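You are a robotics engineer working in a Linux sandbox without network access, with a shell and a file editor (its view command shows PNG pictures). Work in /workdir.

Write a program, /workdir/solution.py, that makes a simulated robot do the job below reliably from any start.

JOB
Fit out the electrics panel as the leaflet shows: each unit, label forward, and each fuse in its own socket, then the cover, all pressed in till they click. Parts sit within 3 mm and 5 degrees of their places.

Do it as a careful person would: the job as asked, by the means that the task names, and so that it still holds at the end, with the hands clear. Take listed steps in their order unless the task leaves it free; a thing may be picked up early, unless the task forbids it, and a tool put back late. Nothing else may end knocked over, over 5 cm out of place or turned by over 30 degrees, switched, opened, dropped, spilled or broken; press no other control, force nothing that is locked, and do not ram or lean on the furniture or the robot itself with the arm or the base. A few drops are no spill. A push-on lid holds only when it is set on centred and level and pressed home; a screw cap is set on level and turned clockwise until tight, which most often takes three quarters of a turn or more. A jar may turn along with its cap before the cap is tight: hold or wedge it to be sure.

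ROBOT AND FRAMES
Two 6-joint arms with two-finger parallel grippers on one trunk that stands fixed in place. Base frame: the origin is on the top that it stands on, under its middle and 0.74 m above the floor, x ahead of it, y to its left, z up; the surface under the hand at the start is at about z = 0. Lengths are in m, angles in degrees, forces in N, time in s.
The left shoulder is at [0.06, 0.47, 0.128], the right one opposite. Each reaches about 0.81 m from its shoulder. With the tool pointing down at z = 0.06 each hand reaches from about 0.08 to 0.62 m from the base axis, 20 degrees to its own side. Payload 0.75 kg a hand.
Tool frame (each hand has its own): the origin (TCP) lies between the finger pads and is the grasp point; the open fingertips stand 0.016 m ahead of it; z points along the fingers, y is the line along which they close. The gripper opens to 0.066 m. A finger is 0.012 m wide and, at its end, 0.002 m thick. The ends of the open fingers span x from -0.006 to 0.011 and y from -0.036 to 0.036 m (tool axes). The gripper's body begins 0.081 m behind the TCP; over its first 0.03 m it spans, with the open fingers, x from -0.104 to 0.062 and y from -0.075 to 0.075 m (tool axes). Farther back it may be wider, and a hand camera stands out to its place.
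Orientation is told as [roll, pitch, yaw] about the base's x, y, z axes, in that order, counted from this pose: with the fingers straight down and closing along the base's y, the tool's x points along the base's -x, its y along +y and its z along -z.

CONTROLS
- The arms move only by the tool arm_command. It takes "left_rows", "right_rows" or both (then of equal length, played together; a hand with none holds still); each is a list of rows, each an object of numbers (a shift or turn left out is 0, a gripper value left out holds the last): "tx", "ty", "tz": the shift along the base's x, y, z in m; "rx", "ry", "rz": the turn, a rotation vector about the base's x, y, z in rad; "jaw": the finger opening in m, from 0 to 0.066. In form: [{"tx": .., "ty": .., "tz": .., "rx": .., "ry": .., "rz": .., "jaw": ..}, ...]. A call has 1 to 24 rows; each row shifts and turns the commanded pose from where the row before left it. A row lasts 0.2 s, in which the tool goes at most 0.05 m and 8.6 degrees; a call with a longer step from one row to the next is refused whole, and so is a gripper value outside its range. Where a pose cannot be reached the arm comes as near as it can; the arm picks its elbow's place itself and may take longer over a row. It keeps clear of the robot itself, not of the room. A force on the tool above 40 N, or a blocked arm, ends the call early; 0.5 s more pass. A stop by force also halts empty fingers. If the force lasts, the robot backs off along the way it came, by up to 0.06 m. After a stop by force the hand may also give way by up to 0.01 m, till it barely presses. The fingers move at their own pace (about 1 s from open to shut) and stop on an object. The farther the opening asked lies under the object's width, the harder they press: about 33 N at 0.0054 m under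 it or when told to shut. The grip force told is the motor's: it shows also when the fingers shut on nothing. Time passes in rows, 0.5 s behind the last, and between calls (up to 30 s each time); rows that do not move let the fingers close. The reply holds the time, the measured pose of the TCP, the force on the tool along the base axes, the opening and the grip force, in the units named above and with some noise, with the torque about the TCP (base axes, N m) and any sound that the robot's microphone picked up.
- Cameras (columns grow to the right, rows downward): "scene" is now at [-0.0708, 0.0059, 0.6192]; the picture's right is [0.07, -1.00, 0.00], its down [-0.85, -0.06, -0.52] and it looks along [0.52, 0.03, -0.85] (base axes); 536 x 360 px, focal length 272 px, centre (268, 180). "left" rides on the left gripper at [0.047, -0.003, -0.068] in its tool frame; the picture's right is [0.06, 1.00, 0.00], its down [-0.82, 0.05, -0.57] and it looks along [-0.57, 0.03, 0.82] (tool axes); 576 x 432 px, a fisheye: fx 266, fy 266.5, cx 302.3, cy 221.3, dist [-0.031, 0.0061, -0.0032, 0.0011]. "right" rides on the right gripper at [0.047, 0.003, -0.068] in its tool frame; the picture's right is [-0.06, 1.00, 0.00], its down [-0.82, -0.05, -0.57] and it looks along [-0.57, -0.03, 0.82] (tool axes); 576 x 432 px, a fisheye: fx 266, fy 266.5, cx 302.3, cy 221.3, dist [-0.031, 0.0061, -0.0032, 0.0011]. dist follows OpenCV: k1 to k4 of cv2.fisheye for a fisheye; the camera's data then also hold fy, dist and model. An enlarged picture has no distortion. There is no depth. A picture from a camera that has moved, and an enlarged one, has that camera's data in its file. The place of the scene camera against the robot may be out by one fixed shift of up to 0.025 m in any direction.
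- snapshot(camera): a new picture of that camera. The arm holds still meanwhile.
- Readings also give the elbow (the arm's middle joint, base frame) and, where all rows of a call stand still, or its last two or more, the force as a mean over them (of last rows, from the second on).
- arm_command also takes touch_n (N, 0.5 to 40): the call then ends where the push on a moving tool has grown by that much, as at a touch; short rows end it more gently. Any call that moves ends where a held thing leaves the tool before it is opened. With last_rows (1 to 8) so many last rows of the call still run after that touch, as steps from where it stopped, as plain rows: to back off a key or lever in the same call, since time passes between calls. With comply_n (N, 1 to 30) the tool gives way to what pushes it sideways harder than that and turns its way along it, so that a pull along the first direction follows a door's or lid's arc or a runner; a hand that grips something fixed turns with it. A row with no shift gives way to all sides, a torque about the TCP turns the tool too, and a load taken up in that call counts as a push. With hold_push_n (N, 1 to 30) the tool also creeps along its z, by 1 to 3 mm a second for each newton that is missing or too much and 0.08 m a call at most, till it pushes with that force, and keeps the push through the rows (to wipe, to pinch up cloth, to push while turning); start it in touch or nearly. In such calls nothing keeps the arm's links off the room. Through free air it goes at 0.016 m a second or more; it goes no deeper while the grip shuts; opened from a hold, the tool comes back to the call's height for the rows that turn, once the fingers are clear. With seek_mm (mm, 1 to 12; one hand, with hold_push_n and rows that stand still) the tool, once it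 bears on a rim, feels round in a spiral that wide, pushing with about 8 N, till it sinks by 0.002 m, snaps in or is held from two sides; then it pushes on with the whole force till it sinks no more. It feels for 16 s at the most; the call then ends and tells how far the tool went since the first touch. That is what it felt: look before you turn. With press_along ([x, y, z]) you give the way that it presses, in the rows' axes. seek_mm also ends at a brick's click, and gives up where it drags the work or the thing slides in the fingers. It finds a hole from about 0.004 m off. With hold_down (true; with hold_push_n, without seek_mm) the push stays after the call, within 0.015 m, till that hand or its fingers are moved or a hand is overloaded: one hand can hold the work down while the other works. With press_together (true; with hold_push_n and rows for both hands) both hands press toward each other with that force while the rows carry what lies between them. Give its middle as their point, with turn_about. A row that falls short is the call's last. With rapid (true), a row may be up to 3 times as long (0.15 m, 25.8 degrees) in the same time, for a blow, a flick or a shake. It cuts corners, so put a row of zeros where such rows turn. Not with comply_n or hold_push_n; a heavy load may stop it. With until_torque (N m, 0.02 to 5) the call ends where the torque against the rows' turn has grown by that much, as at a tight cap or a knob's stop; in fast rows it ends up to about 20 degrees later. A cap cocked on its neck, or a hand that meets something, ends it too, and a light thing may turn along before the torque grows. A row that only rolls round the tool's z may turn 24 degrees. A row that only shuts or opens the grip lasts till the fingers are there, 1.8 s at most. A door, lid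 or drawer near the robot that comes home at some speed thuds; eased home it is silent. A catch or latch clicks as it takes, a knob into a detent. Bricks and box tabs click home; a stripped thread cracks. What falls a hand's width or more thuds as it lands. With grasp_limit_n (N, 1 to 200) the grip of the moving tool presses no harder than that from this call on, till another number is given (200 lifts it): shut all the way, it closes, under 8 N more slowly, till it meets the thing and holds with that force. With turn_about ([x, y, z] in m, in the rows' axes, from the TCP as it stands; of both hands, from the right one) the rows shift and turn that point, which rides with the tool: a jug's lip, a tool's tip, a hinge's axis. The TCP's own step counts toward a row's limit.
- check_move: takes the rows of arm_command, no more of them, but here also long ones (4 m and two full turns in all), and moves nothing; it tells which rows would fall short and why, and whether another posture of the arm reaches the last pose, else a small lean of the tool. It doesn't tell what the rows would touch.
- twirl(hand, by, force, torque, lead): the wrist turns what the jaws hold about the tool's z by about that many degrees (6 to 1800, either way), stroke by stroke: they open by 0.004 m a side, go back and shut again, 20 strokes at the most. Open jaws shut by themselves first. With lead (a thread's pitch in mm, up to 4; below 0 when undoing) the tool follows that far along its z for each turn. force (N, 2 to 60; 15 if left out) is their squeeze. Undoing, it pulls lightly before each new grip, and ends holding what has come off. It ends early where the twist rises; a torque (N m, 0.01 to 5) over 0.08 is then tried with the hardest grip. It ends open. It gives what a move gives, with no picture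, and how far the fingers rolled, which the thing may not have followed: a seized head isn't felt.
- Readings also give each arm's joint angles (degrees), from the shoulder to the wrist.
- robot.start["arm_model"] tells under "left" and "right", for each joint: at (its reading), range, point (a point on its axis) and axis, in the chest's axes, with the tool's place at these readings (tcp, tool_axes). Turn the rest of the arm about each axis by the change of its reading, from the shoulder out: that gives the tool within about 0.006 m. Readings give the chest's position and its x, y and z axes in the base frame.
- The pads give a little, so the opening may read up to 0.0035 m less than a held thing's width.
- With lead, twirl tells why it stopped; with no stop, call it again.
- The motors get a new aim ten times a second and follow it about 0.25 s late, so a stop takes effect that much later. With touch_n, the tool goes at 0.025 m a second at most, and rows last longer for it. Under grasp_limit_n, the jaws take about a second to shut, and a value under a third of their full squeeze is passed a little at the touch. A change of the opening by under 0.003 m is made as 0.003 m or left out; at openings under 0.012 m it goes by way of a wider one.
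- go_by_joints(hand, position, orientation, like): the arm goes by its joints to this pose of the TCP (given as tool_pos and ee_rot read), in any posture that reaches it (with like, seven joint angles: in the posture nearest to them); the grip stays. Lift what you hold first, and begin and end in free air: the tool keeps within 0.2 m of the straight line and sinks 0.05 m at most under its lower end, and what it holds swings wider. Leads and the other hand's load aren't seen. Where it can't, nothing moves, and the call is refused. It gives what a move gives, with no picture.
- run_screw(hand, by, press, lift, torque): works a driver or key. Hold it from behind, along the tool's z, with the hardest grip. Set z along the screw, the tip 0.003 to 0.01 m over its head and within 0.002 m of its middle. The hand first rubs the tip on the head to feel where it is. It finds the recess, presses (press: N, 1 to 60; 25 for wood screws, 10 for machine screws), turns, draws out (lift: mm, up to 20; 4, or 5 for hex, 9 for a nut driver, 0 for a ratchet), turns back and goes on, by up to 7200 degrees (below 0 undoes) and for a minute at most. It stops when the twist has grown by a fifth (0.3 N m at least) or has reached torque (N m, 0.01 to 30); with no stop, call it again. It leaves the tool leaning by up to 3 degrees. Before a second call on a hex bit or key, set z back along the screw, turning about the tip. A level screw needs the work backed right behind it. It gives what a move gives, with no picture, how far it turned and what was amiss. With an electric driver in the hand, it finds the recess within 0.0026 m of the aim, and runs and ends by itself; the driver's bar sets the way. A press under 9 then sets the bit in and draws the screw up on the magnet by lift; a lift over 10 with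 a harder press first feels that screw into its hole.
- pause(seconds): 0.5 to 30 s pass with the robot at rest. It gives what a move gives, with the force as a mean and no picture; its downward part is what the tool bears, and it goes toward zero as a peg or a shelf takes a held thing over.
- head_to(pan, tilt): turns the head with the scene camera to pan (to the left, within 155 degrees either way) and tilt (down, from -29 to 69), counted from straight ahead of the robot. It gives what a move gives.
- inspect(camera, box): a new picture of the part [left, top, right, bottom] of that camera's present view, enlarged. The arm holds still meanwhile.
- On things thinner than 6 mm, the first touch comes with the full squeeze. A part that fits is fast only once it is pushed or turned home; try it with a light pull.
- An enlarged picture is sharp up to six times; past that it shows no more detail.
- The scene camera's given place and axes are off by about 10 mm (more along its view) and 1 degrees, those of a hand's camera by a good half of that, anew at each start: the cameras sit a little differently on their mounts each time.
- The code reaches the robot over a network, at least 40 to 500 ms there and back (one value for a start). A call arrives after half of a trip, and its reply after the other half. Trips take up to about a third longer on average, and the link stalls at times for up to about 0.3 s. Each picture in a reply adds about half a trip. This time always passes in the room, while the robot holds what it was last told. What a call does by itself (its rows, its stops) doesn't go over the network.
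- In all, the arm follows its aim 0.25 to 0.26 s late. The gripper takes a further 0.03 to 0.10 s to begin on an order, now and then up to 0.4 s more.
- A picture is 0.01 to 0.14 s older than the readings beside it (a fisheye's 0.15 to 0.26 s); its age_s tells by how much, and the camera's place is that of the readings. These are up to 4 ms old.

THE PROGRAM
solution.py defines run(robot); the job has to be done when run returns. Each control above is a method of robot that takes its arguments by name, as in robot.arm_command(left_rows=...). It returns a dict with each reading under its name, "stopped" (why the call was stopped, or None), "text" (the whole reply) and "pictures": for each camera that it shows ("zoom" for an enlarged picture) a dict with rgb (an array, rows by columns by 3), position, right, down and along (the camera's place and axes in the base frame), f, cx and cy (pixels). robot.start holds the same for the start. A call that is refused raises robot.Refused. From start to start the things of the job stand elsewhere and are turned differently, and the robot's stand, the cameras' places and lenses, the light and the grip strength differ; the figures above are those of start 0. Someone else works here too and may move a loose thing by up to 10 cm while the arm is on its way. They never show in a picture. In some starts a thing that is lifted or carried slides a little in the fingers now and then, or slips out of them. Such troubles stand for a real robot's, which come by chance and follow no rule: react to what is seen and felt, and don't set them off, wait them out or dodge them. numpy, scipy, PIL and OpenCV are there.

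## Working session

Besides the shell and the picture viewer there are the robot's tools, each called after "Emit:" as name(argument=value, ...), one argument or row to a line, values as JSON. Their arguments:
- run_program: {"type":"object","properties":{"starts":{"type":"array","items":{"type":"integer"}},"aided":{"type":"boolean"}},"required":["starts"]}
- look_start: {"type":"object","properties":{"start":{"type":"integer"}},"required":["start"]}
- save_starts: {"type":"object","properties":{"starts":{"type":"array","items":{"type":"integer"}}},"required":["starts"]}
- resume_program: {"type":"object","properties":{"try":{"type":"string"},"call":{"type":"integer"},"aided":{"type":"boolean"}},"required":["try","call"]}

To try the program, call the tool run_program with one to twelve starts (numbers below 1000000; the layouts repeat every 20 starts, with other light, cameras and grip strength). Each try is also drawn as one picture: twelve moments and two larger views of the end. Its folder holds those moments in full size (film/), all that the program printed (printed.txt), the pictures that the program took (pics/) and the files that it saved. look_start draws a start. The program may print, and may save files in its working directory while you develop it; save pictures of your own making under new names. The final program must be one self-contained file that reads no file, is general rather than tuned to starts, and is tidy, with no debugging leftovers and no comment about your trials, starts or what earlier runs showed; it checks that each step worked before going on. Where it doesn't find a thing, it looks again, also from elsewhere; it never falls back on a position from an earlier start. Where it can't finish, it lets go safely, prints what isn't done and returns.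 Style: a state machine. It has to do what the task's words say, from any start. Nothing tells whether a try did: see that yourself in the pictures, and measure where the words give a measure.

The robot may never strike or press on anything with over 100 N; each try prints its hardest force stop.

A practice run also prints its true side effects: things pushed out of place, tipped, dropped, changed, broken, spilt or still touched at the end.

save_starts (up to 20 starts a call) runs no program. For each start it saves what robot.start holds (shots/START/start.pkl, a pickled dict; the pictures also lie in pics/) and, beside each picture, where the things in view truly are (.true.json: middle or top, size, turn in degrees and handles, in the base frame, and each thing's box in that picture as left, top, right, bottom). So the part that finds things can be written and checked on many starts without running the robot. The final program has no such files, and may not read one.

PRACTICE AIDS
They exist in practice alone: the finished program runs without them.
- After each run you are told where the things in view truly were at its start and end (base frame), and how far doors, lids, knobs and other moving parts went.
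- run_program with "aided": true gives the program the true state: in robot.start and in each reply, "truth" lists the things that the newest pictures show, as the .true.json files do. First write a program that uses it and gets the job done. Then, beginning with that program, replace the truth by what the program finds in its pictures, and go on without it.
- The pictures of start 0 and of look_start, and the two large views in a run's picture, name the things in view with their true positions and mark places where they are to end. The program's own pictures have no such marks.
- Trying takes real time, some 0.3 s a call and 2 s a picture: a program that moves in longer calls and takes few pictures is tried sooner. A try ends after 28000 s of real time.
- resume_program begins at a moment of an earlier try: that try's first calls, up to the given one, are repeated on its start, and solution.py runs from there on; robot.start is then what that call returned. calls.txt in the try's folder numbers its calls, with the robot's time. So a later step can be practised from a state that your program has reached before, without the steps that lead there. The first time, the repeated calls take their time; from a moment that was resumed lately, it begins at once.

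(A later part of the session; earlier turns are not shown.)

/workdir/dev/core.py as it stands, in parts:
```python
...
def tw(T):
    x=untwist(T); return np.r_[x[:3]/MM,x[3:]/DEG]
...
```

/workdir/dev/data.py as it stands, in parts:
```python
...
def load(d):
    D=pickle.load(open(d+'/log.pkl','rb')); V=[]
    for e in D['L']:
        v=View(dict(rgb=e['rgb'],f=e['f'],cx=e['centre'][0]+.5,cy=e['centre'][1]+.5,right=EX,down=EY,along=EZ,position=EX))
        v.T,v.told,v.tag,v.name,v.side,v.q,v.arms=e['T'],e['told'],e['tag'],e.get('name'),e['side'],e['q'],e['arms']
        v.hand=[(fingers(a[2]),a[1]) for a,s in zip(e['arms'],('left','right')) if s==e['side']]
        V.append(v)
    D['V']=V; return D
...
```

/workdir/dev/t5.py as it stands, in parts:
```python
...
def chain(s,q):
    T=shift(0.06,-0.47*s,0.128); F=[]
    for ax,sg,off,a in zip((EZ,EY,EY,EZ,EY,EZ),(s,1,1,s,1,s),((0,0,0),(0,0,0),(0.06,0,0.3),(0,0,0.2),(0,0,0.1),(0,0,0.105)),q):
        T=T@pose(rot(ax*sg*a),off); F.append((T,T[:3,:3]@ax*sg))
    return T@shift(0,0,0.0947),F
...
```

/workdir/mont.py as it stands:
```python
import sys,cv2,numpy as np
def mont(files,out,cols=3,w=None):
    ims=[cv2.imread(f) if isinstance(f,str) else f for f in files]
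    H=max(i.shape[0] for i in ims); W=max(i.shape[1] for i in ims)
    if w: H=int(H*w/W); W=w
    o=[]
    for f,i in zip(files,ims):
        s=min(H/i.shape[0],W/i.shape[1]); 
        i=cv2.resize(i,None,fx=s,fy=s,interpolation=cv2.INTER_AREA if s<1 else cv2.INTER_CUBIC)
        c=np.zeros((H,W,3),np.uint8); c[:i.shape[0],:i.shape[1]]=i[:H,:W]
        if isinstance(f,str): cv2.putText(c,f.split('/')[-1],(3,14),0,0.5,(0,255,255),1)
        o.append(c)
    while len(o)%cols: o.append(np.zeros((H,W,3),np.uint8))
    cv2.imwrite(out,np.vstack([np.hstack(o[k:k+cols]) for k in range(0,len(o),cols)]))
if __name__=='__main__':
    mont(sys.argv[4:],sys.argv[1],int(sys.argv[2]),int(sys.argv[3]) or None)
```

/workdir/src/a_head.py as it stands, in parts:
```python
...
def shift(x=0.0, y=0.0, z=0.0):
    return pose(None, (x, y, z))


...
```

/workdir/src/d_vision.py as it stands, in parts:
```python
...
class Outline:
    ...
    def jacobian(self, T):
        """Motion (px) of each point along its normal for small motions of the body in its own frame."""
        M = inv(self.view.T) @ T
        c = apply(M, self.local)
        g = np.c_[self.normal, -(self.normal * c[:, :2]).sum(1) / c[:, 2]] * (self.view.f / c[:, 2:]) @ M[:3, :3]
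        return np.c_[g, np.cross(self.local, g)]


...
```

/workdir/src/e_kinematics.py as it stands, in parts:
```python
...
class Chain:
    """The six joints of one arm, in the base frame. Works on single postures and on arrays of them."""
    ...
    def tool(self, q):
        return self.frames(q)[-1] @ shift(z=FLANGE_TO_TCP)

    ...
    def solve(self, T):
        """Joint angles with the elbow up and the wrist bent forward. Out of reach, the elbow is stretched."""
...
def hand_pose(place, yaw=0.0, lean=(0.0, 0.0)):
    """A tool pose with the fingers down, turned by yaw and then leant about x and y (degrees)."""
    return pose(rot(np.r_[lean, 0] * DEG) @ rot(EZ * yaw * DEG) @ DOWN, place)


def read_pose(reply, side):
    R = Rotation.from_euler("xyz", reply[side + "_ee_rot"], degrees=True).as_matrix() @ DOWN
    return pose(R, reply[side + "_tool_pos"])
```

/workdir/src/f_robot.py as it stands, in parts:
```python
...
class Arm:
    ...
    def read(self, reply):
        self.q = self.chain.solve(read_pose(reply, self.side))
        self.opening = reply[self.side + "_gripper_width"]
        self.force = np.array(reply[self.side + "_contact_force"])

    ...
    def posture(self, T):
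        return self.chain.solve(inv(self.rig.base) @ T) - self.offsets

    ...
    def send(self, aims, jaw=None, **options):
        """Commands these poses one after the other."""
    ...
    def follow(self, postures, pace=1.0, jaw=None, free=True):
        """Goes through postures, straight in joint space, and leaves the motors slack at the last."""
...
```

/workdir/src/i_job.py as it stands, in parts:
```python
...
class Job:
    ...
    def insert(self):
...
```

```bash
cd /workdir/runs/015_start2; cat log.txt | cut -c1-150; cat > /workdir/tmp/an.py <<'E'
import sys; sys.path.insert(0,'/workdir/dev')
from core import *
R=pickle.load(open('/workdir/runs/015_start2/raw.pkl','rb'))
for side in('left','right'):
    ch=Chain(side); S=[r for r in R if r['side']==side]
    d=np.array([r['q']/DEG-r['joints'][[0,1,3,4,5,6]] for r in S]); print(side,'q-joints mean',d.mean(0),'sd',d.std(0))
    e=np.array([tw(inv(ch.tool(r['joints'][[0,1,3,4,5,6]]*DEG))@r['pose']) for r in S]); print(e.mean(0),e.std(0))
S=[r for r in R if r['side']=='left' and r['tag']=='tri'][:27]
ch=Chain('left'); o0=ch.solve(S[0]['aim'])
for r in S: print((ch.solve(r['aim'])-o0)/DEG,r['joints'][[0,1,3,4,5,6]]-S[0]['joints'][[0,1,3,4,5,6]],(r['q']-S[0]['q'])/DEG,r['force'])
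E
python /workdir/tmp/an.py
```

```text
  7 left [1.01 -1.00 -4.26] [0.11 1.20 -1.26] [-0.49 -0.00 0.64] [-0.49 0.80 -0.26] [-0.00 0.00 -0.10]
 11 left [0.14 -0.20 0.76] [-0.76 0.10 -0.44] [0.54 0.40 0.16] [0.34 0.30 -1.44] [-0.10 -0.20 -0.00]
 15 left [0.34 0.18 1.96] [-1.26 -1.02 -0.94] [0.74 -0.12 0.76] [-0.96 0.08 0.06] [0.20 0.10 -0.20]
 19 left [2.00 0.43 2.34] [0.10 0.63 -1.96] [0.20 -0.17 -1.06] [-0.50 -0.37 -1.06] [0.10 -0.00 -0.00]
 20 rest [-1.00 -0.27 -0.26]
 21 rest [-1.40 -0.37 0.64]
 53 left [0.19 -0.77 -1.83] [0.59 -0.57 -0.33] [-0.41 0.13 0.87] [-0.71 0.13 -0.23] [-0.20 -0.30 -0.10]
 57 left [1.10 0.52 0.27] [-1.10 -1.48 0.87] [-1.00 0.52 -0.93] [0.40 0.62 0.67] [-0.00 -0.10 -0.00]
 61 left [-0.02 0.94 0.99] [-0.82 -0.96 -0.41] [-0.32 -1.46 -1.01] [1.08 0.04 -1.41] [0.30 0.20 0.10]
 65 left [0.05 -0.60 2.17] [-0.95 -0.30 -0.83] [-0.45 0.20 -1.13] [-1.05 0.70 -0.23] [-0.20 0.10 0.00]
 66 rest [-1.35 0.80 -1.23]
 67 rest [-1.65 0.60 -2.33]
100 right [-0.46 0.16 -0.98] [0.94 1.16 0.22] [-0.16 0.56 0.22] [-0.16 -0.14 -0.68] [0.10 -0.10 0.00]
104 right [-0.52 -0.51 -0.03] [0.18 0.09 0.67] [-0.52 -0.61 -1.33] [0.28 -0.51 2.47] [-0.20 -0.00 -0.00]
108 right [1.61 1.31 -2.76] [-0.19 0.61 0.94] [0.21 -0.29 0.64] [-0.99 0.01 -0.56] [-0.20 -0.20 -0.00]
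112 right [0.09 -1.02 -0.03] [-0.31 0.18 0.87] [0.39 -0.12 -0.03] [0.59 -0.22 -0.03] [-0.20 0.10 0.00]
113 rest [0.19 -0.52 0.97]
114 rest [-0.31 -0.32 1.67]
146 right [-0.52 0.89 -2.18] [0.68 -2.31 -0.28] [0.28 -0.41 1.42] [-0.52 0.49 -0.08] [-0.10 0.30 -0.10]
150 right [0.96 0.39 0.53] [-0.24 -0.61 -2.47] [0.16 0.09 1.23] [-0.04 0.49 1.83] [0.40 -0.20 0.00]
154 right [0.48 0.03 -0.50] [-0.32 0.13 -0.30] [-0.62 0.63 -0.60] [0.38 -0.57 0.10] [0.20 -0.00 -0.10]
158 right [0.07 -0.39 -1.94] [-0.53 -0.59 -0.84] [-1.33 0.31 -1.54] [0.67 0.91 3.96] [0.60 -0.50 -0.10]
159 rest [-0.13 0.51 2.06]
160 rest [-0.43 0.31 1.16]
left q-joints mean [ 0.   -0.11  0.15 -0.01 -0.06  0.03] sd [0.03 0.06 0.09 0.05 0.07 0.04]
[ 0.18  0.06 -0.23  0.   -0.04 -0.04] [0.26 0.34 0.38 0.05 0.05 0.04]
right q-joints mean [ 0.   -0.13  0.18 -0.02 -0.08  0.04] sd [0.03 0.05 0.07 0.04 0.06 0.04]
[ 0.3  -0.08 -0.17  0.01 -0.04  0.04] [0.24 0.3  0.32 0.05 0.05 0.05]
[0. 0. 0. 0. 0. 0.] [0. 0. 0. 0. 0. 0.] [0. 0. 0. 0. 0. 0.] [ 2.3 -4.4 -2.1]
[ 0.05 -0.36  0.14  0.05 -0.07  0.06] [ 0.   0.  -0.1  0.   0.   0. ] [ 0.   -0.04 -0.04  0.05 -0.01  0.01] [ 2.9 -3.5 -2.6]
[ 0.09 -0.71  0.28  0.11 -0.15  0.11] [ 0.  -0.6 -0.1  0.1 -0.1  0. ] [ 0.   -0.58 -0.14  0.09 -0.04  0.01] [  5.9 -11.7   2.3]
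[ 0.05 -0.36  0.14  0.05 -0.07  0.06] [ 0.  -0.8  0.4  0.1 -0.4  0. ] [ 0.01 -0.86  0.46  0.13 -0.45  0.02] [ 1.  -1.5 -2.3]
[0. 0. 0. 0. 0. 0.] [ 0.  -0.9  0.5  0.1 -0.4  0. ] [ 0.03 -0.91  0.6   0.13 -0.53  0.04] [  6.4 -12.8   2.3]
[-0.05  0.36 -0.14 -0.05  0.07 -0.06] [ 0.  -0.9  0.5  0.2 -0.4  0. ] [ 0.03 -0.91  0.55  0.13 -0.49  0.04] [-3.4  6.2 -4.1]
[-0.09  0.71 -0.28 -0.11  0.15 -0.11] [ 0.  -0.9  0.5  0.  -0.4  0. ] [ 0.06 -0.96  0.59 -0.09 -0.48  0.05] [-1.4  2.2 -2.1]
[-0.14  1.07 -0.41 -0.16  0.22 -0.17] [ 0.  -0.9  0.5  0.  -0.4  0. ] [ 0.05 -0.94  0.53 -0.09 -0.45  0.04] [ 4.6 -8.4  3.4]
[-0.18  1.43 -0.55 -0.21  0.29 -0.23] [-0.1 -0.9  0.2  0.   0.   0. ] [-0.05 -1.01  0.32 -0.   -0.11  0.05] [-6.  10.5 -4.8]
[-0.23  1.78 -0.69 -0.27  0.36 -0.28] [-0.1 -0.9  0.   0.   0.   0. ] [-0.03 -0.99  0.21 -0.09 -0.07  0.06] [-2.3  2.2  0.7]
[-0.28  2.14 -0.83 -0.32  0.44 -0.34] [-0.1 -0.5 -0.1 -0.2 -0.1  0. ] [-0.05 -0.59  0.07 -0.19 -0.16  0.03] [-6.6 12.1 -4.3]
[-0.32  2.5  -0.97 -0.37  0.51 -0.4 ] [-0.1 -0.2 -0.1 -0.3  0.   0. ] [-0.07 -0.28  0.09 -0.34 -0.23  0.  ] [-4.5  7.2 -0.7]
[-0.37  2.86 -1.11 -0.42  0.58 -0.45] [-0.1  0.2 -0.4 -0.4  0.   0. ] [-0.04  0.15 -0.18 -0.49 -0.13  0.02] [-5.4 10.9 -2.3]
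[-0.41  3.21 -1.24 -0.48  0.66 -0.51] [-0.2  0.3 -0.2 -0.4 -0.3 -0.1] [-0.19  0.18 -0.11 -0.39 -0.4  -0.12] [ 0.8 -3.1  4.3]
[-0.46  3.57 -1.38 -0.53  0.73 -0.57] [-0.2  1.  -0.7 -0.4  0.3 -0.1] [-0.23  0.85 -0.46 -0.43  0.17 -0.07] [-7.7 12.5 -4.3]
[-0.41  3.21 -1.24 -0.48  0.66 -0.51] [-0.2  1.  -0.8 -0.4  0.4 -0.1] [-0.24  0.87 -0.59 -0.43  0.27 -0.08] [-4.1  6.8 -1.9]
[-0.37  2.86 -1.11 -0.42  0.58 -0.45] [-0.3  1.  -0.8 -0.3  0.5 -0.1] [-0.24  0.91 -0.66 -0.35  0.35 -0.07] [ 2.4 -4.2  2.6]
[-0.32  2.5  -0.97 -0.37  0.51 -0.4 ] [-0.3  1.  -0.8 -0.3  0.6 -0.1] [-0.26  0.92 -0.7  -0.31  0.52 -0.08] [-3.3  5.5 -2.3]
[-0.28  2.14 -0.83 -0.32  0.44 -0.34] [-0.3  1.  -0.4 -0.3  0.2 -0.1] [-0.25  0.98 -0.3  -0.36  0.15 -0.08] [  5.7 -10.8   2.7]
[-0.23  1.78 -0.69 -0.27  0.36 -0.28] [-0.3  1.  -0.2 -0.2  0.1 -0.1] [-0.23  0.81  0.14 -0.27 -0.07 -0.06] [  6.3 -10.3   1.6]
[-0.18  1.43 -0.55 -0.21  0.29 -0.23] [-0.2  0.9 -0.3 -0.2  0.3 -0.1] [-0.22  0.9  -0.25 -0.27  0.23 -0.05] [-1.6  3.7 -3.8]
[-0.14  1.07 -0.41 -0.16  0.22 -0.17] [-0.2  0.9 -0.2 -0.2  0.  -0.1] [-0.21  0.91 -0.29 -0.21 -0.05 -0.03] [  8.3 -13.7   1.3]
[-0.09  0.71 -0.28 -0.11  0.15 -0.11] [-0.2  0.8 -0.2 -0.2  0.  -0.1] [-0.16  0.88 -0.31 -0.26  0.09 -0.08] [ 1.6 -0.2 -2.9]
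[-0.05  0.36 -0.14 -0.05  0.07 -0.06] [-0.1 -0.1  0.7 -0.2 -0.6  0. ] [-0.07 -0.14  0.79 -0.17 -0.75  0.01] [  8.6 -13.6   3.1]
[0. 0. 0. 0. 0. 0.] [ 0.  -0.1  0.7 -0.2 -0.6  0.1] [ 0.01 -0.16  0.79 -0.18 -0.73  0.09] [ 3.7 -4.5 -2.3]
[ 0.05 -0.36  0.14  0.05 -0.07  0.06] [ 0.  -0.8  0.8 -0.1 -0.7  0.1] [ 0.03 -0.87  0.94 -0.19 -0.75  0.11] [  8.  -13.4   3.9]
[ 0.09 -0.71  0.28  0.11 -0.15  0.11] [ 0.1 -0.9  0.9 -0.1 -0.5  0.1] [ 0.06 -0.93  0.97 -0.15 -0.59  0.14] [ 0.1 -0.3 -3.2]
```

```bash
cd /workdir; cat > solution.py <<'E'
import sys; sys.path.insert(0,'/workdir/dev')
from core import *
def run(robot):
    rig=Rig(robot); rig.base=shift(-0.3); R=[]; rng=np.random.default_rng(0)
    call=rig.call; arm=rig.arms[0]
    def logged(name,**a):
        r=call(name,**a)
        if 'left_tool_pos' in r: R.append(dict(side=arm.side,tag=tag,aim=arm.aim.copy(),q=arm.q.copy(),joints=np.array(r[arm.side+'_joint angles']),pose=read_pose(r,arm.side),force=arm.force,torque=np.array(r['left_ft_torque']),t=r['time_s']))
        return r
    rig.call=logged; tag='go'
    for a in rig.arms: a.follow([a.rest])
    for place,yaw in (((0.03,0.0,0.14),0),((-0.03,0.2,0.14),-60)):
        T0=hand_pose(place,yaw); tag='go'; arm.follow([arm.posture(T0)])
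        tag='pause'
        for k in range(4): rig.call('pause',seconds=1.0)
        tag='zero'
        for k in range(4): rig.call('arm_command',left_rows=[{}]*2)
        tag='down'
        for k in range(14): arm.send([shift(z=-0.002)@arm.aim]*2)
        tag='pause'
        for k in range(3): rig.call('pause',seconds=1.0)
        tag='x'
        for k in range(8): arm.send([shift(x=-0.0005)@arm.aim]*2)
    arm.follow([arm.rest])
    pickle.dump(R,open('raw.pkl','wb'))
E
cat > /workdir/tmp/an.py <<'E'
import sys; sys.path.insert(0,'/workdir/dev')
from core import *
R=pickle.load(open(sys.argv[1]+'/raw.pkl','rb'))
class Ro: start=pickle.load(open('/workdir/shots/0/start.pkl','rb'))
arm=Rig(Ro).arms[0]; ch=arm.chain
for r in R:
    q=r['joints'][[0,1,3,4,5,6]]*DEG
    tau=np.r_[r['force'],r['torque']]@ch.jacobian(q)
    if r['tag']=='go': o0=ch.solve(r['aim']); q0=q; p0=r['pose'][:3,3]; continue
    print('%-5s'%r['tag'],_fmt if 0 else '',(ch.solve(r['aim'])-o0)/DEG,(q-q0)/DEG,-tau,(r['pose'][:3,3]-p0)/MM)
E
```

```text
(no output)
```

Emit:
run_program(
  starts=[2],
)

```text
start 2: the program ran to its end; ended at 110 s after 71 calls; force stops 0; side effects: none; picture: runs/016_start2/film.png
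truly, at the start (base frame, m): ignition unit middle [0.172, -0.153, 0.026], turned -92.0 degrees; voltage regulator middle [0.356, 0.313, 0.021], turned 1.0 degrees; starter relay middle [0.333, 0.226, 0.028], turned 97.0 degrees; flasher relay middle [0.376, -0.289, 0.029], turned 14.0 degrees; red fuse middle [0.214, -0.16, 0.029], turned -90.0 degrees; blue fuse middle [0.279, 0.165, 0.029], turned -90.0 degrees; yellow fuse middle [0.214, -0.205, 0.029], turned -90.0 degrees; fuse cover middle [0.149, 0.148, 0.025], turned 170.0 degrees; electrics panel middle [0.295, 0.0, 0.034], turned -90.0 degrees; electrics board middle [0.294, 0.0, 0.014], turned -90.0 degrees; electrics leaflet middle [0.564, 0.0, 0.133], turned -90.0 degrees
truly, at the end (base frame, m): ignition unit middle [0.172, -0.153, 0.026], turned -92.0 degrees; voltage regulator middle [0.356, 0.313, 0.021], turned 1.0 degrees; starter relay middle [0.333, 0.226, 0.028], turned 97.0 degrees; flasher relay middle [0.376, -0.289, 0.029], turned 14.0 degrees; red fuse middle [0.214, -0.16, 0.029], turned -90.0 degrees; blue fuse middle [0.279, 0.165, 0.029], turned -90.0 degrees; yellow fuse middle [0.214, -0.205, 0.029], turned -90.0 degrees; fuse cover middle [0.149, 0.148, 0.025], turned 170.0 degrees
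```

```bash
cd /workdir; python tmp/an.py runs/016_start2 | tr -s ' ' | cut -c1-170
```

```text
pause [ 0.06 -0.4 0.4 -0.17 -0.27 0.05] [0. 0. 0. 0. 0. 0.] [ 0.11 0.07 0.75 -0. 0.81 -0.01] [-0.1 0. 0. ]
pause [ 0.06 -0.4 0.4 -0.17 -0.27 0.05] [0. 0. 0. 0. 0. 0.] [-0.22 0.83 0.95 -0.09 0.58 0.04] [-0.2 0.1 0.1]
pause [ 0.06 -0.4 0.4 -0.17 -0.27 0.05] [ 0. -0.1 0.1 0. 0. 0. ] [-0.28 -0.16 0.4 -0.14 0.56 0.03] [-0.3 0.1 0.2]
pause [ 0.06 -0.4 0.4 -0.17 -0.27 0.05] [ 0. -0.1 0.1 0. 0. 0. ] [ 0.41 -0.31 0.31 0.15 0.56 -0. ] [-0.4 0.1 0.2]
zero [ 0.06 -0.4 0.4 -0.17 -0.27 0.05] [ 0. -0.1 0.1 0. 0. 0. ] [ 0. 0.17 0.42 -0.04 0.38 -0.03] [-0.4 0.1 0.3]
zero [ 0.06 -0.4 0.4 -0.17 -0.27 0.05] [ 0. -0.1 0.1 0. 0. 0. ] [-0.13 0.33 0.63 -0.06 0.49 0.05] [-0.4 0.2 0.4]
zero [ 0.06 -0.4 0.4 -0.17 -0.27 0.05] [ 0. -0.1 0.1 0. 0. 0. ] [0.25 0.21 0.45 0.04 0.38 0.01] [-0.5 0.2 0.4]
zero [ 0.06 -0.4 0.4 -0.17 -0.27 0.05] [ 0. -0.1 0.1 0. 0. 0. ] [0.62 0.15 0.6 0.19 0.58 0.02] [-0.5 0.2 0.5]
down [ 0.06 -0.49 0.93 -0.17 -0.72 0.05] [ 0. -0.1 0.1 0. 0. 0. ] [0.01 0.73 0.96 0. 0.54 0.01] [-0.5 0.2 0.5]
down [ 0.06 -0.56 1.45 -0.17 -1.16 0.05] [ 0. -0.1 0.4 0. -0.4 0. ] [ 0.16 1.61 2.17 0.07 1.29 -0.01] [-0.2 -0.6 -1.2]
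down [ 0.06 -0.64 1.96 -0.17 -1.6 0.05] [ 0. -0.1 1.3 0.1 -1. 0. ] [-0.13 0.54 1.99 -0.01 1.71 0. ] [-0.9 -0.1 -5.9]
down [ 0.06 -0.7 2.46 -0.16 -2.04 0.05] [ 0. -0.1 1.4 0.1 -1.3 0. ] [-0.2 0.95 2.24 -0.01 1.74 0. ] [-0.6 -0.4 -6.4]
down [ 0.06 -0.76 2.95 -0.16 -2.47 0.06] [ 0. -0.1 1.9 0.1 -1.8 0. ] [-0.07 1.51 2.36 0.01 1.49 -0.03] [-0.5 -0.5 -9.1]
down [ 0.06 -0.81 3.43 -0.16 -2.89 0.06] [ 0. -0.1 2.5 0.1 -2.2 0. ] [ 0.07 0.85 2.21 0.03 1.72 -0.01] [ -0.8 -0.2 -11.9]
down [ 0.06 -0.86 3.9 -0.16 -3.31 0.06] [ 0. -0.1 3.3 0.1 -2.8 0. ] [-0.26 1.46 2.66 -0.05 1.83 0.02] [ -1.1 -0.1 -15.8]
down [ 0.06 -0.9 4.36 -0.16 -3.73 0.06] [ 0. -0.1 3.5 0.2 -3.1 0. ] [ 0.02 1.13 2.54 0.04 1.92 -0.02] [ -0.5 -0.2 -16.9]
down [ 0.06 -0.94 4.81 -0.16 -4.14 0.06] [ 0. -0.2 4.2 0.2 -3.6 0. ] [-0.25 1.05 2.2 -0.09 1.56 -0.02] [ -0.9 0.3 -20.2]
down [ 0.06 -0.98 5.25 -0.16 -4.55 0.06] [ 0. -0.2 4.5 0.2 -4. 0. ] [-0.24 1.43 2.72 -0.05 1.89 0. ] [ -1. 0.1 -21.9]
down [ 0.06 -1. 5.69 -0.16 -4.96 0.06] [ 0. -0.2 4.8 0.2 -4.3 0. ] [ 0.13 1.83 2.92 0.1 1.86 -0.01] [ -0.7 0.3 -23.1]
down [ 0.06 -1.03 6.11 -0.16 -5.36 0.07] [ 0. -0.2 5.1 0.2 -4.6 0. ] [ 0.23 1.32 2.68 0.1 1.89 -0.02] [ -0.7 0.1 -24.8]
down [ 0.06 -1.05 6.53 -0.16 -5.75 0.07] [ 0. -0.2 5.6 0.2 -5.1 0. ] [-0.16 1.32 2.55 -0.03 1.75 0.01] [ -0.6 -0.1 -27.2]
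down [ 0.06 -1.06 6.94 -0.16 -6.15 0.07] [ 0. -0.2 6.4 0.2 -5.7 0. ] [ 0.65 0.46 2. 0.25 1.67 -0.01] [ -1.1 0.9 -31.7]
pause [ 0.06 -1.06 6.94 -0.16 -6.15 0.07] [ 0. -0.3 6.5 0.2 -5.7 0. ] [ 0.06 0.52 1.78 0.06 1.44 -0.01] [ -1.1 1. -31.7]
pause [ 0.06 -1.06 6.94 -0.16 -6.15 0.07] [ 0. -0.3 6.5 0.2 -5.8 0. ] [ 0.1 0.47 1.32 0.04 0.99 -0.01] [ -1.1 1. -31.6]
pause [ 0.06 -1.06 6.94 -0.16 -6.15 0.07] [ 0. -0.3 6.5 0.2 -5.8 0. ] [0.06 0.52 1.48 0.06 1.15 0.04] [ -1.1 1.1 -31.5]
x [ 0.11 -1.14 7.07 -0.17 -6.21 0.11] [ 0. -0.3 6.6 0.2 -5.8 0. ] [-0.27 0.34 1.33 -0.06 1.08 0.01] [ -1.1 1.1 -31.4]
x [ 0.16 -1.21 7.2 -0.17 -6.26 0.16] [ 0. -0.4 6.6 0.2 -5.8 0. ] [-0.6 0.24 0.92 -0.2 0.78 0.02] [ -1.1 1.1 -31.3]
x [ 0.2 -1.28 7.33 -0.17 -6.32 0.21] [ 0. -0.4 6.6 0.2 -5.8 0. ] [-0.14 -0.11 0.66 -0.06 0.73 0.01] [ -1.2 1.1 -31.2]
x [ 0.25 -1.36 7.46 -0.17 -6.38 0.26] [ 0. -0.4 6.6 0.2 -5.8 0. ] [0.04 0.85 2.41 0.03 1.84 0.01] [ -1.6 0.9 -30.9]
x [ 0.3 -1.43 7.59 -0.17 -6.43 0.3 ] [ 0. -0.4 6.6 0.2 -5.8 0. ] [0.37 1.13 2.3 0.18 1.59 0.06] [ -1.7 0.9 -31. ]
x [ 0.34 -1.5 7.72 -0.18 -6.49 0.35] [ 0.1 -0.4 6.7 0.2 -5.9 0.1] [0.3 1.04 2.49 0.1 1.83 0.01] [ -2.2 0.7 -31. ]
x [ 0.39 -1.57 7.84 -0.18 -6.54 0.4 ] [ 0.1 -0.5 7.2 0.2 -6.1 0.1] [0.14 1.35 3.04 0.07 2.19 0.04] [ -3. 1.7 -33.6]
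x [ 0.44 -1.65 7.97 -0.18 -6.6 0.44] [ 0.2 -0.5 7.3 0.2 -6.1 0.1] [0.11 1.28 2.88 0.05 2.09 0.05] [ -3.5 1.6 -33.6]
pause [-0.11 -0. 0.11 0.04 -0.1 -0. ] [ 0. -0.1 0. -0.2 0. 0.1] [ 0.03 -0.41 -0.05 -0.07 0.23 -0.06] [0.1 0. 0.2]
pause [-0.11 -0. 0.11 0.04 -0.1 -0. ] [ 0. -0.1 -0.1 -0.2 0. 0.1] [ 0.02 -0.25 -0.03 -0. 0.18 -0. ] [ 0.1 -0.1 0.4]
pause [-0.11 -0. 0.11 0.04 -0.1 -0. ] [ 0.1 -0.1 -0.1 -0.2 0. 0.1] [-0.03 -0.41 -0.01 -0. 0.26 -0. ] [ 0.1 -0.2 0.5]
pause [-0.11 -0. 0.11 0.04 -0.1 -0. ] [ 0.1 -0.1 -0.1 -0.2 0. 0.1] [-0.07 -0.2 -0.18 -0.03 0.03 0.04] [ 0.1 -0.4 0.6]
zero [-0.11 -0. 0.11 0.04 -0.1 -0. ] [ 0.1 -0.1 -0.1 -0.2 0. 0.1] [-0.05 -0.27 0.3 -0.02 0.4 0.02] [ 0.1 -0.4 0.7]
zero [-0.11 -0. 0.11 0.04 -0.1 -0. ] [ 0.1 -0.1 -0.1 -0.2 0. 0.1] [ 0.12 -0.12 0.17 0.11 0.24 0.04] [ 0.1 -0.4 0.7]
zero [-0.11 -0. 0.11 0.04 -0.1 -0. ] [ 0.1 -0.1 -0.1 -0.2 0. 0.1] [ 0.05 -0.03 0.47 -0.07 0.35 -0.01] [ 0.1 -0.5 0.8]
zero [-0.11 -0. 0.11 0.04 -0.1 -0. ] [ 0.1 -0.1 -0.1 -0.2 0. 0.1] [-0.09 0.02 -0.08 -0.06 -0.05 -0. ] [ 0.1 -0.5 0.9]
down [-0.11 0.1 0.38 0.04 -0.48 -0. ] [ 0.1 -0.1 -0.1 -0.2 -0.1 0.1] [-0.01 0.34 1.58 0.01 0.66 0.07] [ 0.1 -0.6 0.7]
down [-0.11 0.21 0.65 0.04 -0.86 -0. ] [ 0.1 -0.1 0.1 -0.2 -0.4 0.2] [0.45 0.7 1.57 0.27 0.46 0.03] [ 0. -1.1 -0.1]
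down [-0.11 0.32 0.92 0.04 -1.24 -0. ] [ 0.2 -0.1 0.4 -0.2 -0.7 0.3] [0.35 0.8 1.73 0.19 0.53 0.02] [-0.6 -1. -1.7]
down [-0.11 0.43 1.19 0.04 -1.62 -0. ] [ 0.2 -0.1 0.6 -0.2 -1.1 0.3] [0.4 0.93 1.55 0.26 0.33 0.06] [-0.2 -1.3 -2.7]
down [-0.11 0.55 1.45 0.04 -2. -0. ] [ 0.2 -0.1 1.1 -0.2 -1.6 0.3] [ 0.27 0.55 1.32 0.1 0.41 -0.02] [-0.8 -0.7 -4.8]
down [-0.11 0.67 1.72 0.04 -2.38 -0. ] [ 0.2 -0.1 1.3 -0.2 -1.9 0.3] [-0.19 0.74 1.46 -0.17 0.38 -0.03] [-0.9 -0.4 -6.1]
down [-0.11 0.79 1.97 0.04 -2.76 -0. ] [ 0.2 -0.1 1.5 -0.2 -2.2 0.3] [0.2 0.81 1.39 0.09 0.27 0. ] [-0.8 -0.5 -7.4]
down [-0.11 0.91 2.23 0.04 -3.14 -0. ] [ 0.2 -0.1 1.7 -0.2 -2.7 0.3] [-0.03 0.73 0.96 0.01 0.07 0.04] [-0.4 -1.3 -8.4]
down [-0.11 1.04 2.49 0.04 -3.52 -0.01] [ 0.2 0. 1.9 -0.2 -3.1 0.3] [-0.19 0.97 0.95 -0.12 -0.07 -0.01] [-0.4 -1.3 -9.8]
down [-0.11 1.16 2.74 0.04 -3.9 -0.01] [ 0.2 0. 2.3 -0.2 -3.5 0.3] [-0.11 1.05 1.43 -0.1 0.19 -0.03] [ -0.7 -0.9 -11.9]
down [-0.11 1.29 2.99 0.04 -4.28 -0.01] [ 0.3 0.1 2.5 -0.2 -3.9 0.3] [ 0.11 0.9 0.94 0.04 -0.04 0.04] [ -0.6 -0.8 -13.7]
down [-0.11 1.43 3.24 0.04 -4.66 -0.01] [ 0.3 0.3 2.9 -0.2 -4.4 0.3] [-0.14 0.75 0.91 -0.08 0.04 -0.01] [ -0.7 -0.8 -16.3]
down [-0.11 1.56 3.48 0.04 -5.04 -0.01] [ 0.3 0.5 3.1 -0.2 -4.8 0.3] [ 0.14 1.29 1.36 0.06 0.04 -0. ] [ -0.5 -1.1 -18.6]
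down [-0.11 1.7 3.73 0.04 -5.42 -0.01] [ 0.3 0.5 3.3 -0.2 -5. 0.3] [-0.26 0.82 0.84 -0.15 -0.07 0. ] [ -1. -0.8 -19.7]
pause [-0.11 1.7 3.73 0.04 -5.42 -0.01] [ 0.3 0.5 3.4 -0.2 -5. 0.3] [-0.03 0.54 0.31 0.01 -0.23 0.04] [ -1.2 -0.6 -20.2]
pause [-0.11 1.7 3.73 0.04 -5.42 -0.01] [ 0.3 0.6 3.4 -0.2 -5. 0.3] [ 0.14 0.68 0.45 0.09 -0.22 0.02] [ -1.3 -0.2 -20.8]
pause [-0.11 1.7 3.73 0.04 -5.42 -0.01] [ 0.3 0.6 3.5 -0.2 -5.1 0.3] [ 0.35 0.55 0.44 0.13 -0.12 -0.01] [ -1.5 -0.1 -21.2]
x [-0.04 1.64 3.79 0.04 -5.43 0.06] [ 0.3 0.6 3.5 -0.2 -5.1 0.3] [ 0.04 0.76 0.69 0.04 -0.07 0.02] [ -1.5 -0.2 -21.3]
x [ 0.02 1.59 3.86 0.04 -5.44 0.13] [ 0.3 0.6 3.5 -0.2 -5.1 0.3] [ 0.05 0.81 1.04 0. 0.2 -0. ] [ -1.6 -0.1 -21.5]
x [ 0.09 1.54 3.92 0.04 -5.45 0.2 ] [ 0.5 0.6 3.6 -0.2 -5.1 0.6] [ 0.01 0.14 0.5 -0. 0.13 -0.02] [ -2.5 -1. -21.9]
x [ 0.16 1.48 3.99 0.04 -5.46 0.26] [ 0.5 0.6 3.6 -0.2 -5.1 0.6] [-0.02 0.51 0.6 -0.08 0.03 -0.02] [ -2.6 -0.9 -22.1]
x [ 0.22 1.43 4.05 0.03 -5.48 0.33] [ 0.5 0.7 3.6 -0.2 -5.1 0.6] [-0.03 0.59 0.8 -0.01 0.06 0.03] [ -2.8 -0.8 -22.4]
x [ 0.29 1.37 4.12 0.03 -5.49 0.4 ] [ 0.6 0.7 3.7 -0.2 -5.1 0.7] [ 0.1 0.88 1.55 0.02 0.37 -0.02] [ -3.6 -0.8 -22.7]
x [ 0.36 1.32 4.18 0.03 -5.5 0.47] [ 0.6 0.7 3.8 -0.2 -5.2 0.7] [0.04 0.72 1.11 0. 0.27 0.01] [ -3.8 -0.7 -23. ]
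x [ 0.43 1.27 4.25 0.03 -5.51 0.53] [ 0.7 0.7 3.8 -0.2 -5.2 0.7] [ 0.35 0.54 0.88 0.17 0.21 -0.02] [ -3.9 -0.6 -23.2]
x [-32.47 -38.59 13.69 -0. 25.72 7.53] [-32.6 -39.8 13.9 -0.2 25.8 7.5] [-0.14 -0.06 -0.22 -0.28 0.04 -0.04] [-71.9 220.1 99.6]
```

```bash
cd /workdir; python - <<'E'
s=open('solution.py').read()
a=s.index("    for place,yaw"); b=s.index("    arm.follow([arm.rest])\n    pickle")
s=s[:a]+'''    for place,yaw in (((0.03,0.0,0.14),0),):
        T0=hand_pose(place,yaw)
        for j,step in ((1,0.15),(4,0.08),(0,0.06),(5,0.15)):
            tag='go'; arm.follow([arm.posture(shift(z=0.03)@T0),arm.posture(T0)]); time.sleep(20); arm.send([arm.aim]); order=arm.chain.solve(arm.aim); tag='j%d'%j
            for k in range(9):
                order[j]+=step*DEG; arm.send([arm.chain.tool(order)]*2)
'''+s[b:]
open('solution.py','w').write(s)
E
sed -i "s/if r\['tag'\]=='go'/if r['tag']=='go' or r is R[-1]/" tmp/an.py
```

```text
(no output)
```

Emit:
run_program(
  starts=[2],
  aided=true,
)

```text
start 2: the program ran to its end; ended at 153 s after 47 calls; force stops 0; side effects: none; picture: runs/017_start2/film.png
truly, at the start (base frame, m): ignition unit middle [0.172, -0.153, 0.026], turned -92.0 degrees; voltage regulator middle [0.356, 0.313, 0.021], turned 1.0 degrees; starter relay middle [0.333, 0.226, 0.028], turned 97.0 degrees; flasher relay middle [0.376, -0.289, 0.029], turned 14.0 degrees; red fuse middle [0.214, -0.16, 0.029], turned -90.0 degrees; blue fuse middle [0.279, 0.165, 0.029], turned -90.0 degrees; yellow fuse middle [0.214, -0.205, 0.029], turned -90.0 degrees; fuse cover middle [0.149, 0.148, 0.025], turned 170.0 degrees; electrics panel middle [0.295, 0.0, 0.034], turned -90.0 degrees; electrics board middle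 [0.294, 0.0, 0.014], turned -90.0 degrees; electrics leaflet middle [0.564, 0.0, 0.133], turned -90.0 degrees
truly, at the end (base frame, m): ignition unit middle [0.172, -0.153, 0.026], turned -92.0 degrees; voltage regulator middle [0.356, 0.313, 0.021], turned 1.0 degrees; starter relay middle [0.333, 0.226, 0.028], turned 97.0 degrees; flasher relay middle [0.376, -0.289, 0.029], turned 14.0 degrees; red fuse middle [0.214, -0.16, 0.029], turned -90.0 degrees; blue fuse middle [0.279, 0.165, 0.029], turned -90.0 degrees; yellow fuse middle [0.214, -0.205, 0.029], turned -90.0 degrees; fuse cover middle [0.149, 0.148, 0.025], turned 170.0 degrees
```

```bash
cd /workdir; python tmp/an.py runs/017_start2 | tr -s ' ' | cut -c1-170
```

```text
j1 [0. 0.15 0. 0. 0. 0. ] [ 0. 0. -0.4 0.2 0.4 0.3] [-0.21 -2.19 -2.92 -0.02 -1.75 0.02] [-0.5 0.2 2.5]
j1 [ 0. 0.3 0. -0. -0. 0. ] [-0.1 0. -1.2 0.2 1. 0.3] [-0.35 -1.01 -1.92 -0.14 -1.48 0.01] [-0.3 0. 6.4]
j1 [ 0. 0.45 0. -0. -0. 0. ] [-0.1 0.1 -1.2 0.2 0.9 0.3] [-0.22 1.06 0.88 -0.07 0.2 0.03] [-0.1 -0.3 6.2]
j1 [ 0. 0.6 0. 0. -0. -0. ] [-0.1 0.1 -1.1 0.2 0.9 0.3] [ 0.57 0.55 0.27 0.21 -0.14 0.03] [-0.1 -0.2 5.9]
j1 [ 0. 0.75 0. -0. -0. 0. ] [-0.1 0.2 -1.1 0. 0.9 0.3] [0.15 0.69 0.47 0.03 0.04 0. ] [0.4 0. 4.8]
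j1 [0. 0.9 0. 0. 0. 0. ] [ 0. 0.2 -1. 0. 0.7 0.3] [-0.46 1.62 1.54 -0.19 0.61 0.02] [ 0.1 -0.1 3.6]
j1 [ 0. 1.05 -0. 0. 0. 0. ] [ 0. 0.2 -0.8 0. 0.5 0.3] [-0.01 1.75 1.57 -0.05 0.54 -0.01] [ 0.3 -0.6 3. ]
j1 [ 0. 1.2 0. 0. -0. 0. ] [ 0. 0.6 -0.8 0. 0.9 0.3] [ 0.29 -0.59 -1.51 0.1 -1.32 0.03] [-0.3 0.6 -1.4]
j1 [0. 1.35 0. 0. 0. 0. ] [ 0. 0.7 -0.8 0. 0.6 0.3] [ 0.14 0.75 1.01 0.08 0.54 -0.01] [ 0.4 -0.2 -1.8]
j4 [ 0. -0. 0. 0. 0.08 0. ] [0. 0. 0. 0. 0. 0.] [ 0.07 -0.15 0.39 0.02 0.52 -0. ] [0. 0. 0.]
j4 [ 0. -0. 0. 0. 0.16 0. ] [0. 0. 0. 0. 0. 0.] [ 0.22 -0.48 0.08 0.06 0.34 0.01] [0. 0. 0.1]
j4 [ 0. -0. 0. 0. 0.24 0. ] [0. 0. 0. 0. 0. 0.] [-0.54 0.21 0.5 -0.19 0.41 -0.01] [-0.1 0. 0.2]
j4 [-0. -0. 0. 0. 0.32 -0. ] [ 0. 0. -0.6 0. 1. 0. ] [ 0.1 -2.04 -2.98 0.02 -1.94 -0.01] [-0.8 1.2 3.9]
j4 [0. 0. 0. 0. 0.4 0. ] [ 0. 0. -0.7 0. 1. 0. ] [ 0.05 -1.22 -2.37 0.03 -1.77 -0.01] [-0.8 1.1 4.1]
j4 [ 0. -0. 0. 0. 0.48 0. ] [ 0. 0. -0.7 0. 1. 0. ] [-0.13 0.84 0.82 -0.02 0.4 0.02] [-0.7 1. 4.2]
j4 [ 0. -0. 0. 0. 0.56 0. ] [ 0. 0. -0.7 0. 1. 0. ] [0.09 1.19 1.91 0.01 1.33 0. ] [-0.8 1.2 3.8]
j4 [ 0. -0. 0. 0. 0.64 0. ] [ 0. 0. -0.6 0. 1. 0. ] [-0.1 1.18 1.83 -0.01 1.23 0.01] [-0.8 1.3 3.6]
j4 [ 0. -0. 0. 0. 0.72 0. ] [ 0. 0. -0.6 0. 1. 0. ] [ 0.18 1.3 1.67 0.08 1. -0.03] [-1. 1.5 3.2]
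j0 [ 0.06 0. 0. 0. -0. 0. ] [0. 0. 0. 0. 0. 0.] [ 0.19 -0.35 -0.03 0.05 0.2 -0. ] [0. 0. 0.2]
j0 [ 0.12 -0. 0. -0. -0. 0. ] [0. 0. 0. 0. 0. 0.] [0.19 0.18 0.39 0.13 0.34 0.03] [0. 0. 0.3]
j0 [0.18 0. 0. 0. 0. 0. ] [0.1 0. 0. 0. 0. 0. ] [ 0.06 0.42 1.19 0.03 1.04 -0.01] [-0.2 -0.1 0.3]
j0 [ 0.24 0. 0. 0. -0. 0. ] [0.1 0. 0. 0. 0. 0. ] [0.12 0.77 1.76 0.05 1.46 0.04] [-0.4 -0.1 0.3]
j0 [ 0.3 0. -0. -0. 0. 0. ] [0.2 0. 0.2 0. 0. 0.1] [0.11 1.08 2.36 0.08 1.89 0.06] [-1.5 -0.5 -0.3]
j0 [ 0.36 -0. 0. 0. -0. 0. ] [ 0.2 -0.1 0.2 0. 0. 0.1] [-0.06 -0.71 -0.6 -0.01 -0.21 -0. ] [-1.9 -0.6 -0.4]
j0 [ 0.42 -0. 0. 0. -0. 0. ] [ 0.4 -0.1 0. -0.1 0.2 0.1] [-0.14 -1.91 -2.71 -0.1 -1.76 -0.01] [-3. -1. 0.7]
j0 [ 0.48 -0. 0. -0. -0. 0. ] [ 0.5 -0.1 -0.1 -0.1 0.3 0.1] [-0.04 -1.44 -2.54 -0.05 -1.85 -0. ] [-3.9 -1.6 1.6]
j0 [ 0.54 -0. 0. -0. -0. 0. ] [ 0.5 -0.1 -0.3 -0.1 0.3 0.1] [-0.27 -1.51 -2.33 -0.13 -1.57 0.04] [-3.5 -1.8 2.3]
j5 [ 0. 0. -0. -0. 0. 0.15] [0. 0. 0. 0. 0. 0.] [ 0.09 -0.59 -0.52 0.06 -0.22 -0.01] [0. 0. 0.2]
j5 [ 0. 0. -0. -0. 0. 0.3] [0. 0. 0. 0. 0. 0.] [-0.03 -0.39 -0.17 0. 0.02 -0.03] [0. 0. 0.4]
j5 [ 0. 0. -0. -0. 0. 0.45] [ 0. 0. -0.2 -0.1 0.3 0.2] [ 0.07 -2.34 -2.77 -0.05 -1.55 -0. ] [0.1 0.8 1.1]
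j5 [ 0. 0. -0. -0. 0. 0.6] [ 0. 0. -0.2 -0.1 0.3 0.3] [-0.03 -1.59 -1.73 -0.06 -0.86 0.02] [0.2 0.7 1.5]
j5 [ 0. 0. -0. -0. 0. 0.75] [-0.1 0. -0.2 0.2 0.3 0.5] [-0.21 0.61 1.04 -0.05 0.71 0.01] [-0.2 0.4 1.6]
j5 [ 0. 0. -0. -0. 0. 0.9] [-0.1 0. -0.2 0.2 0.3 0.5] [ 0.33 -0.94 -0.94 0.1 -0.5 -0.02] [0.1 0.5 1.7]
j5 [ 0. 0. -0. -0. 0. 1.05] [-0.1 0. -0.5 0.1 0.4 0.7] [ 0.21 -0.73 -1.03 0.01 -0.66 -0. ] [0.5 0.5 3. ]
j5 [ 0. 0. -0. -0. 0. 1.2] [-0.1 0. -0.5 0.1 0.4 0.8] [-0.8 -0.25 -0.68 -0.3 -0.56 0.05] [0.5 0.5 3.1]
j5 [ 0. 0. -0. -0. 0. 1.35] [-0.1 0. -0.5 -0.1 0.4 1.2] [-0.06 0.75 1.65 -0.04 1.24 0.01] [0.8 0.4 3.1]
```

```bash
cd /workdir; ls; wc -l src/*.py dev/*.py; cat dev/devsol.py
```

```text
__pycache__
dev
mont.py
pics
runs
shots
solution.py
src
start0
tmp
   103 src/a_head.py
   117 src/b_shape.py
    78 src/c_models.py
    57 src/c_parts.py
   216 src/d_vision.py
   257 src/d_vision2.py
    47 src/d_vision3.py
    75 src/e_kinematics.py
   275 src/f_robot.py
    52 src/g_paths.py
   174 src/h_holds.py
   390 src/i_job.py
    53 dev/ba.py
    42 dev/collect1.py
    48 dev/core.py
    10 dev/data.py
     6 dev/devsol.py
    73 dev/lib0.py
    50 dev/panelfit.py
    50 dev/setup0.py
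    16 dev/t1.py
    26 dev/t10.py
    31 dev/t11.py
    19 dev/t12.py
     9 dev/t13.py
    27 dev/t14.py
    13 dev/t15.py
    27 dev/t16.py
    16 dev/t17.py
    26 dev/t2.py
     7 dev/t3.py
    50 dev/t4.py
    36 dev/t5.py
    53 dev/t6.py
    43 dev/t7.py
    15 dev/t8.py
     8 dev/t9.py
  2595 total
import sys; sys.path.insert(0,'/workdir/dev')
import core
def run(robot):
    try: core.run(robot)
    except Exception:
        import traceback; core.note(traceback.format_exc()); print(traceback.format_exc()[-600:])
```

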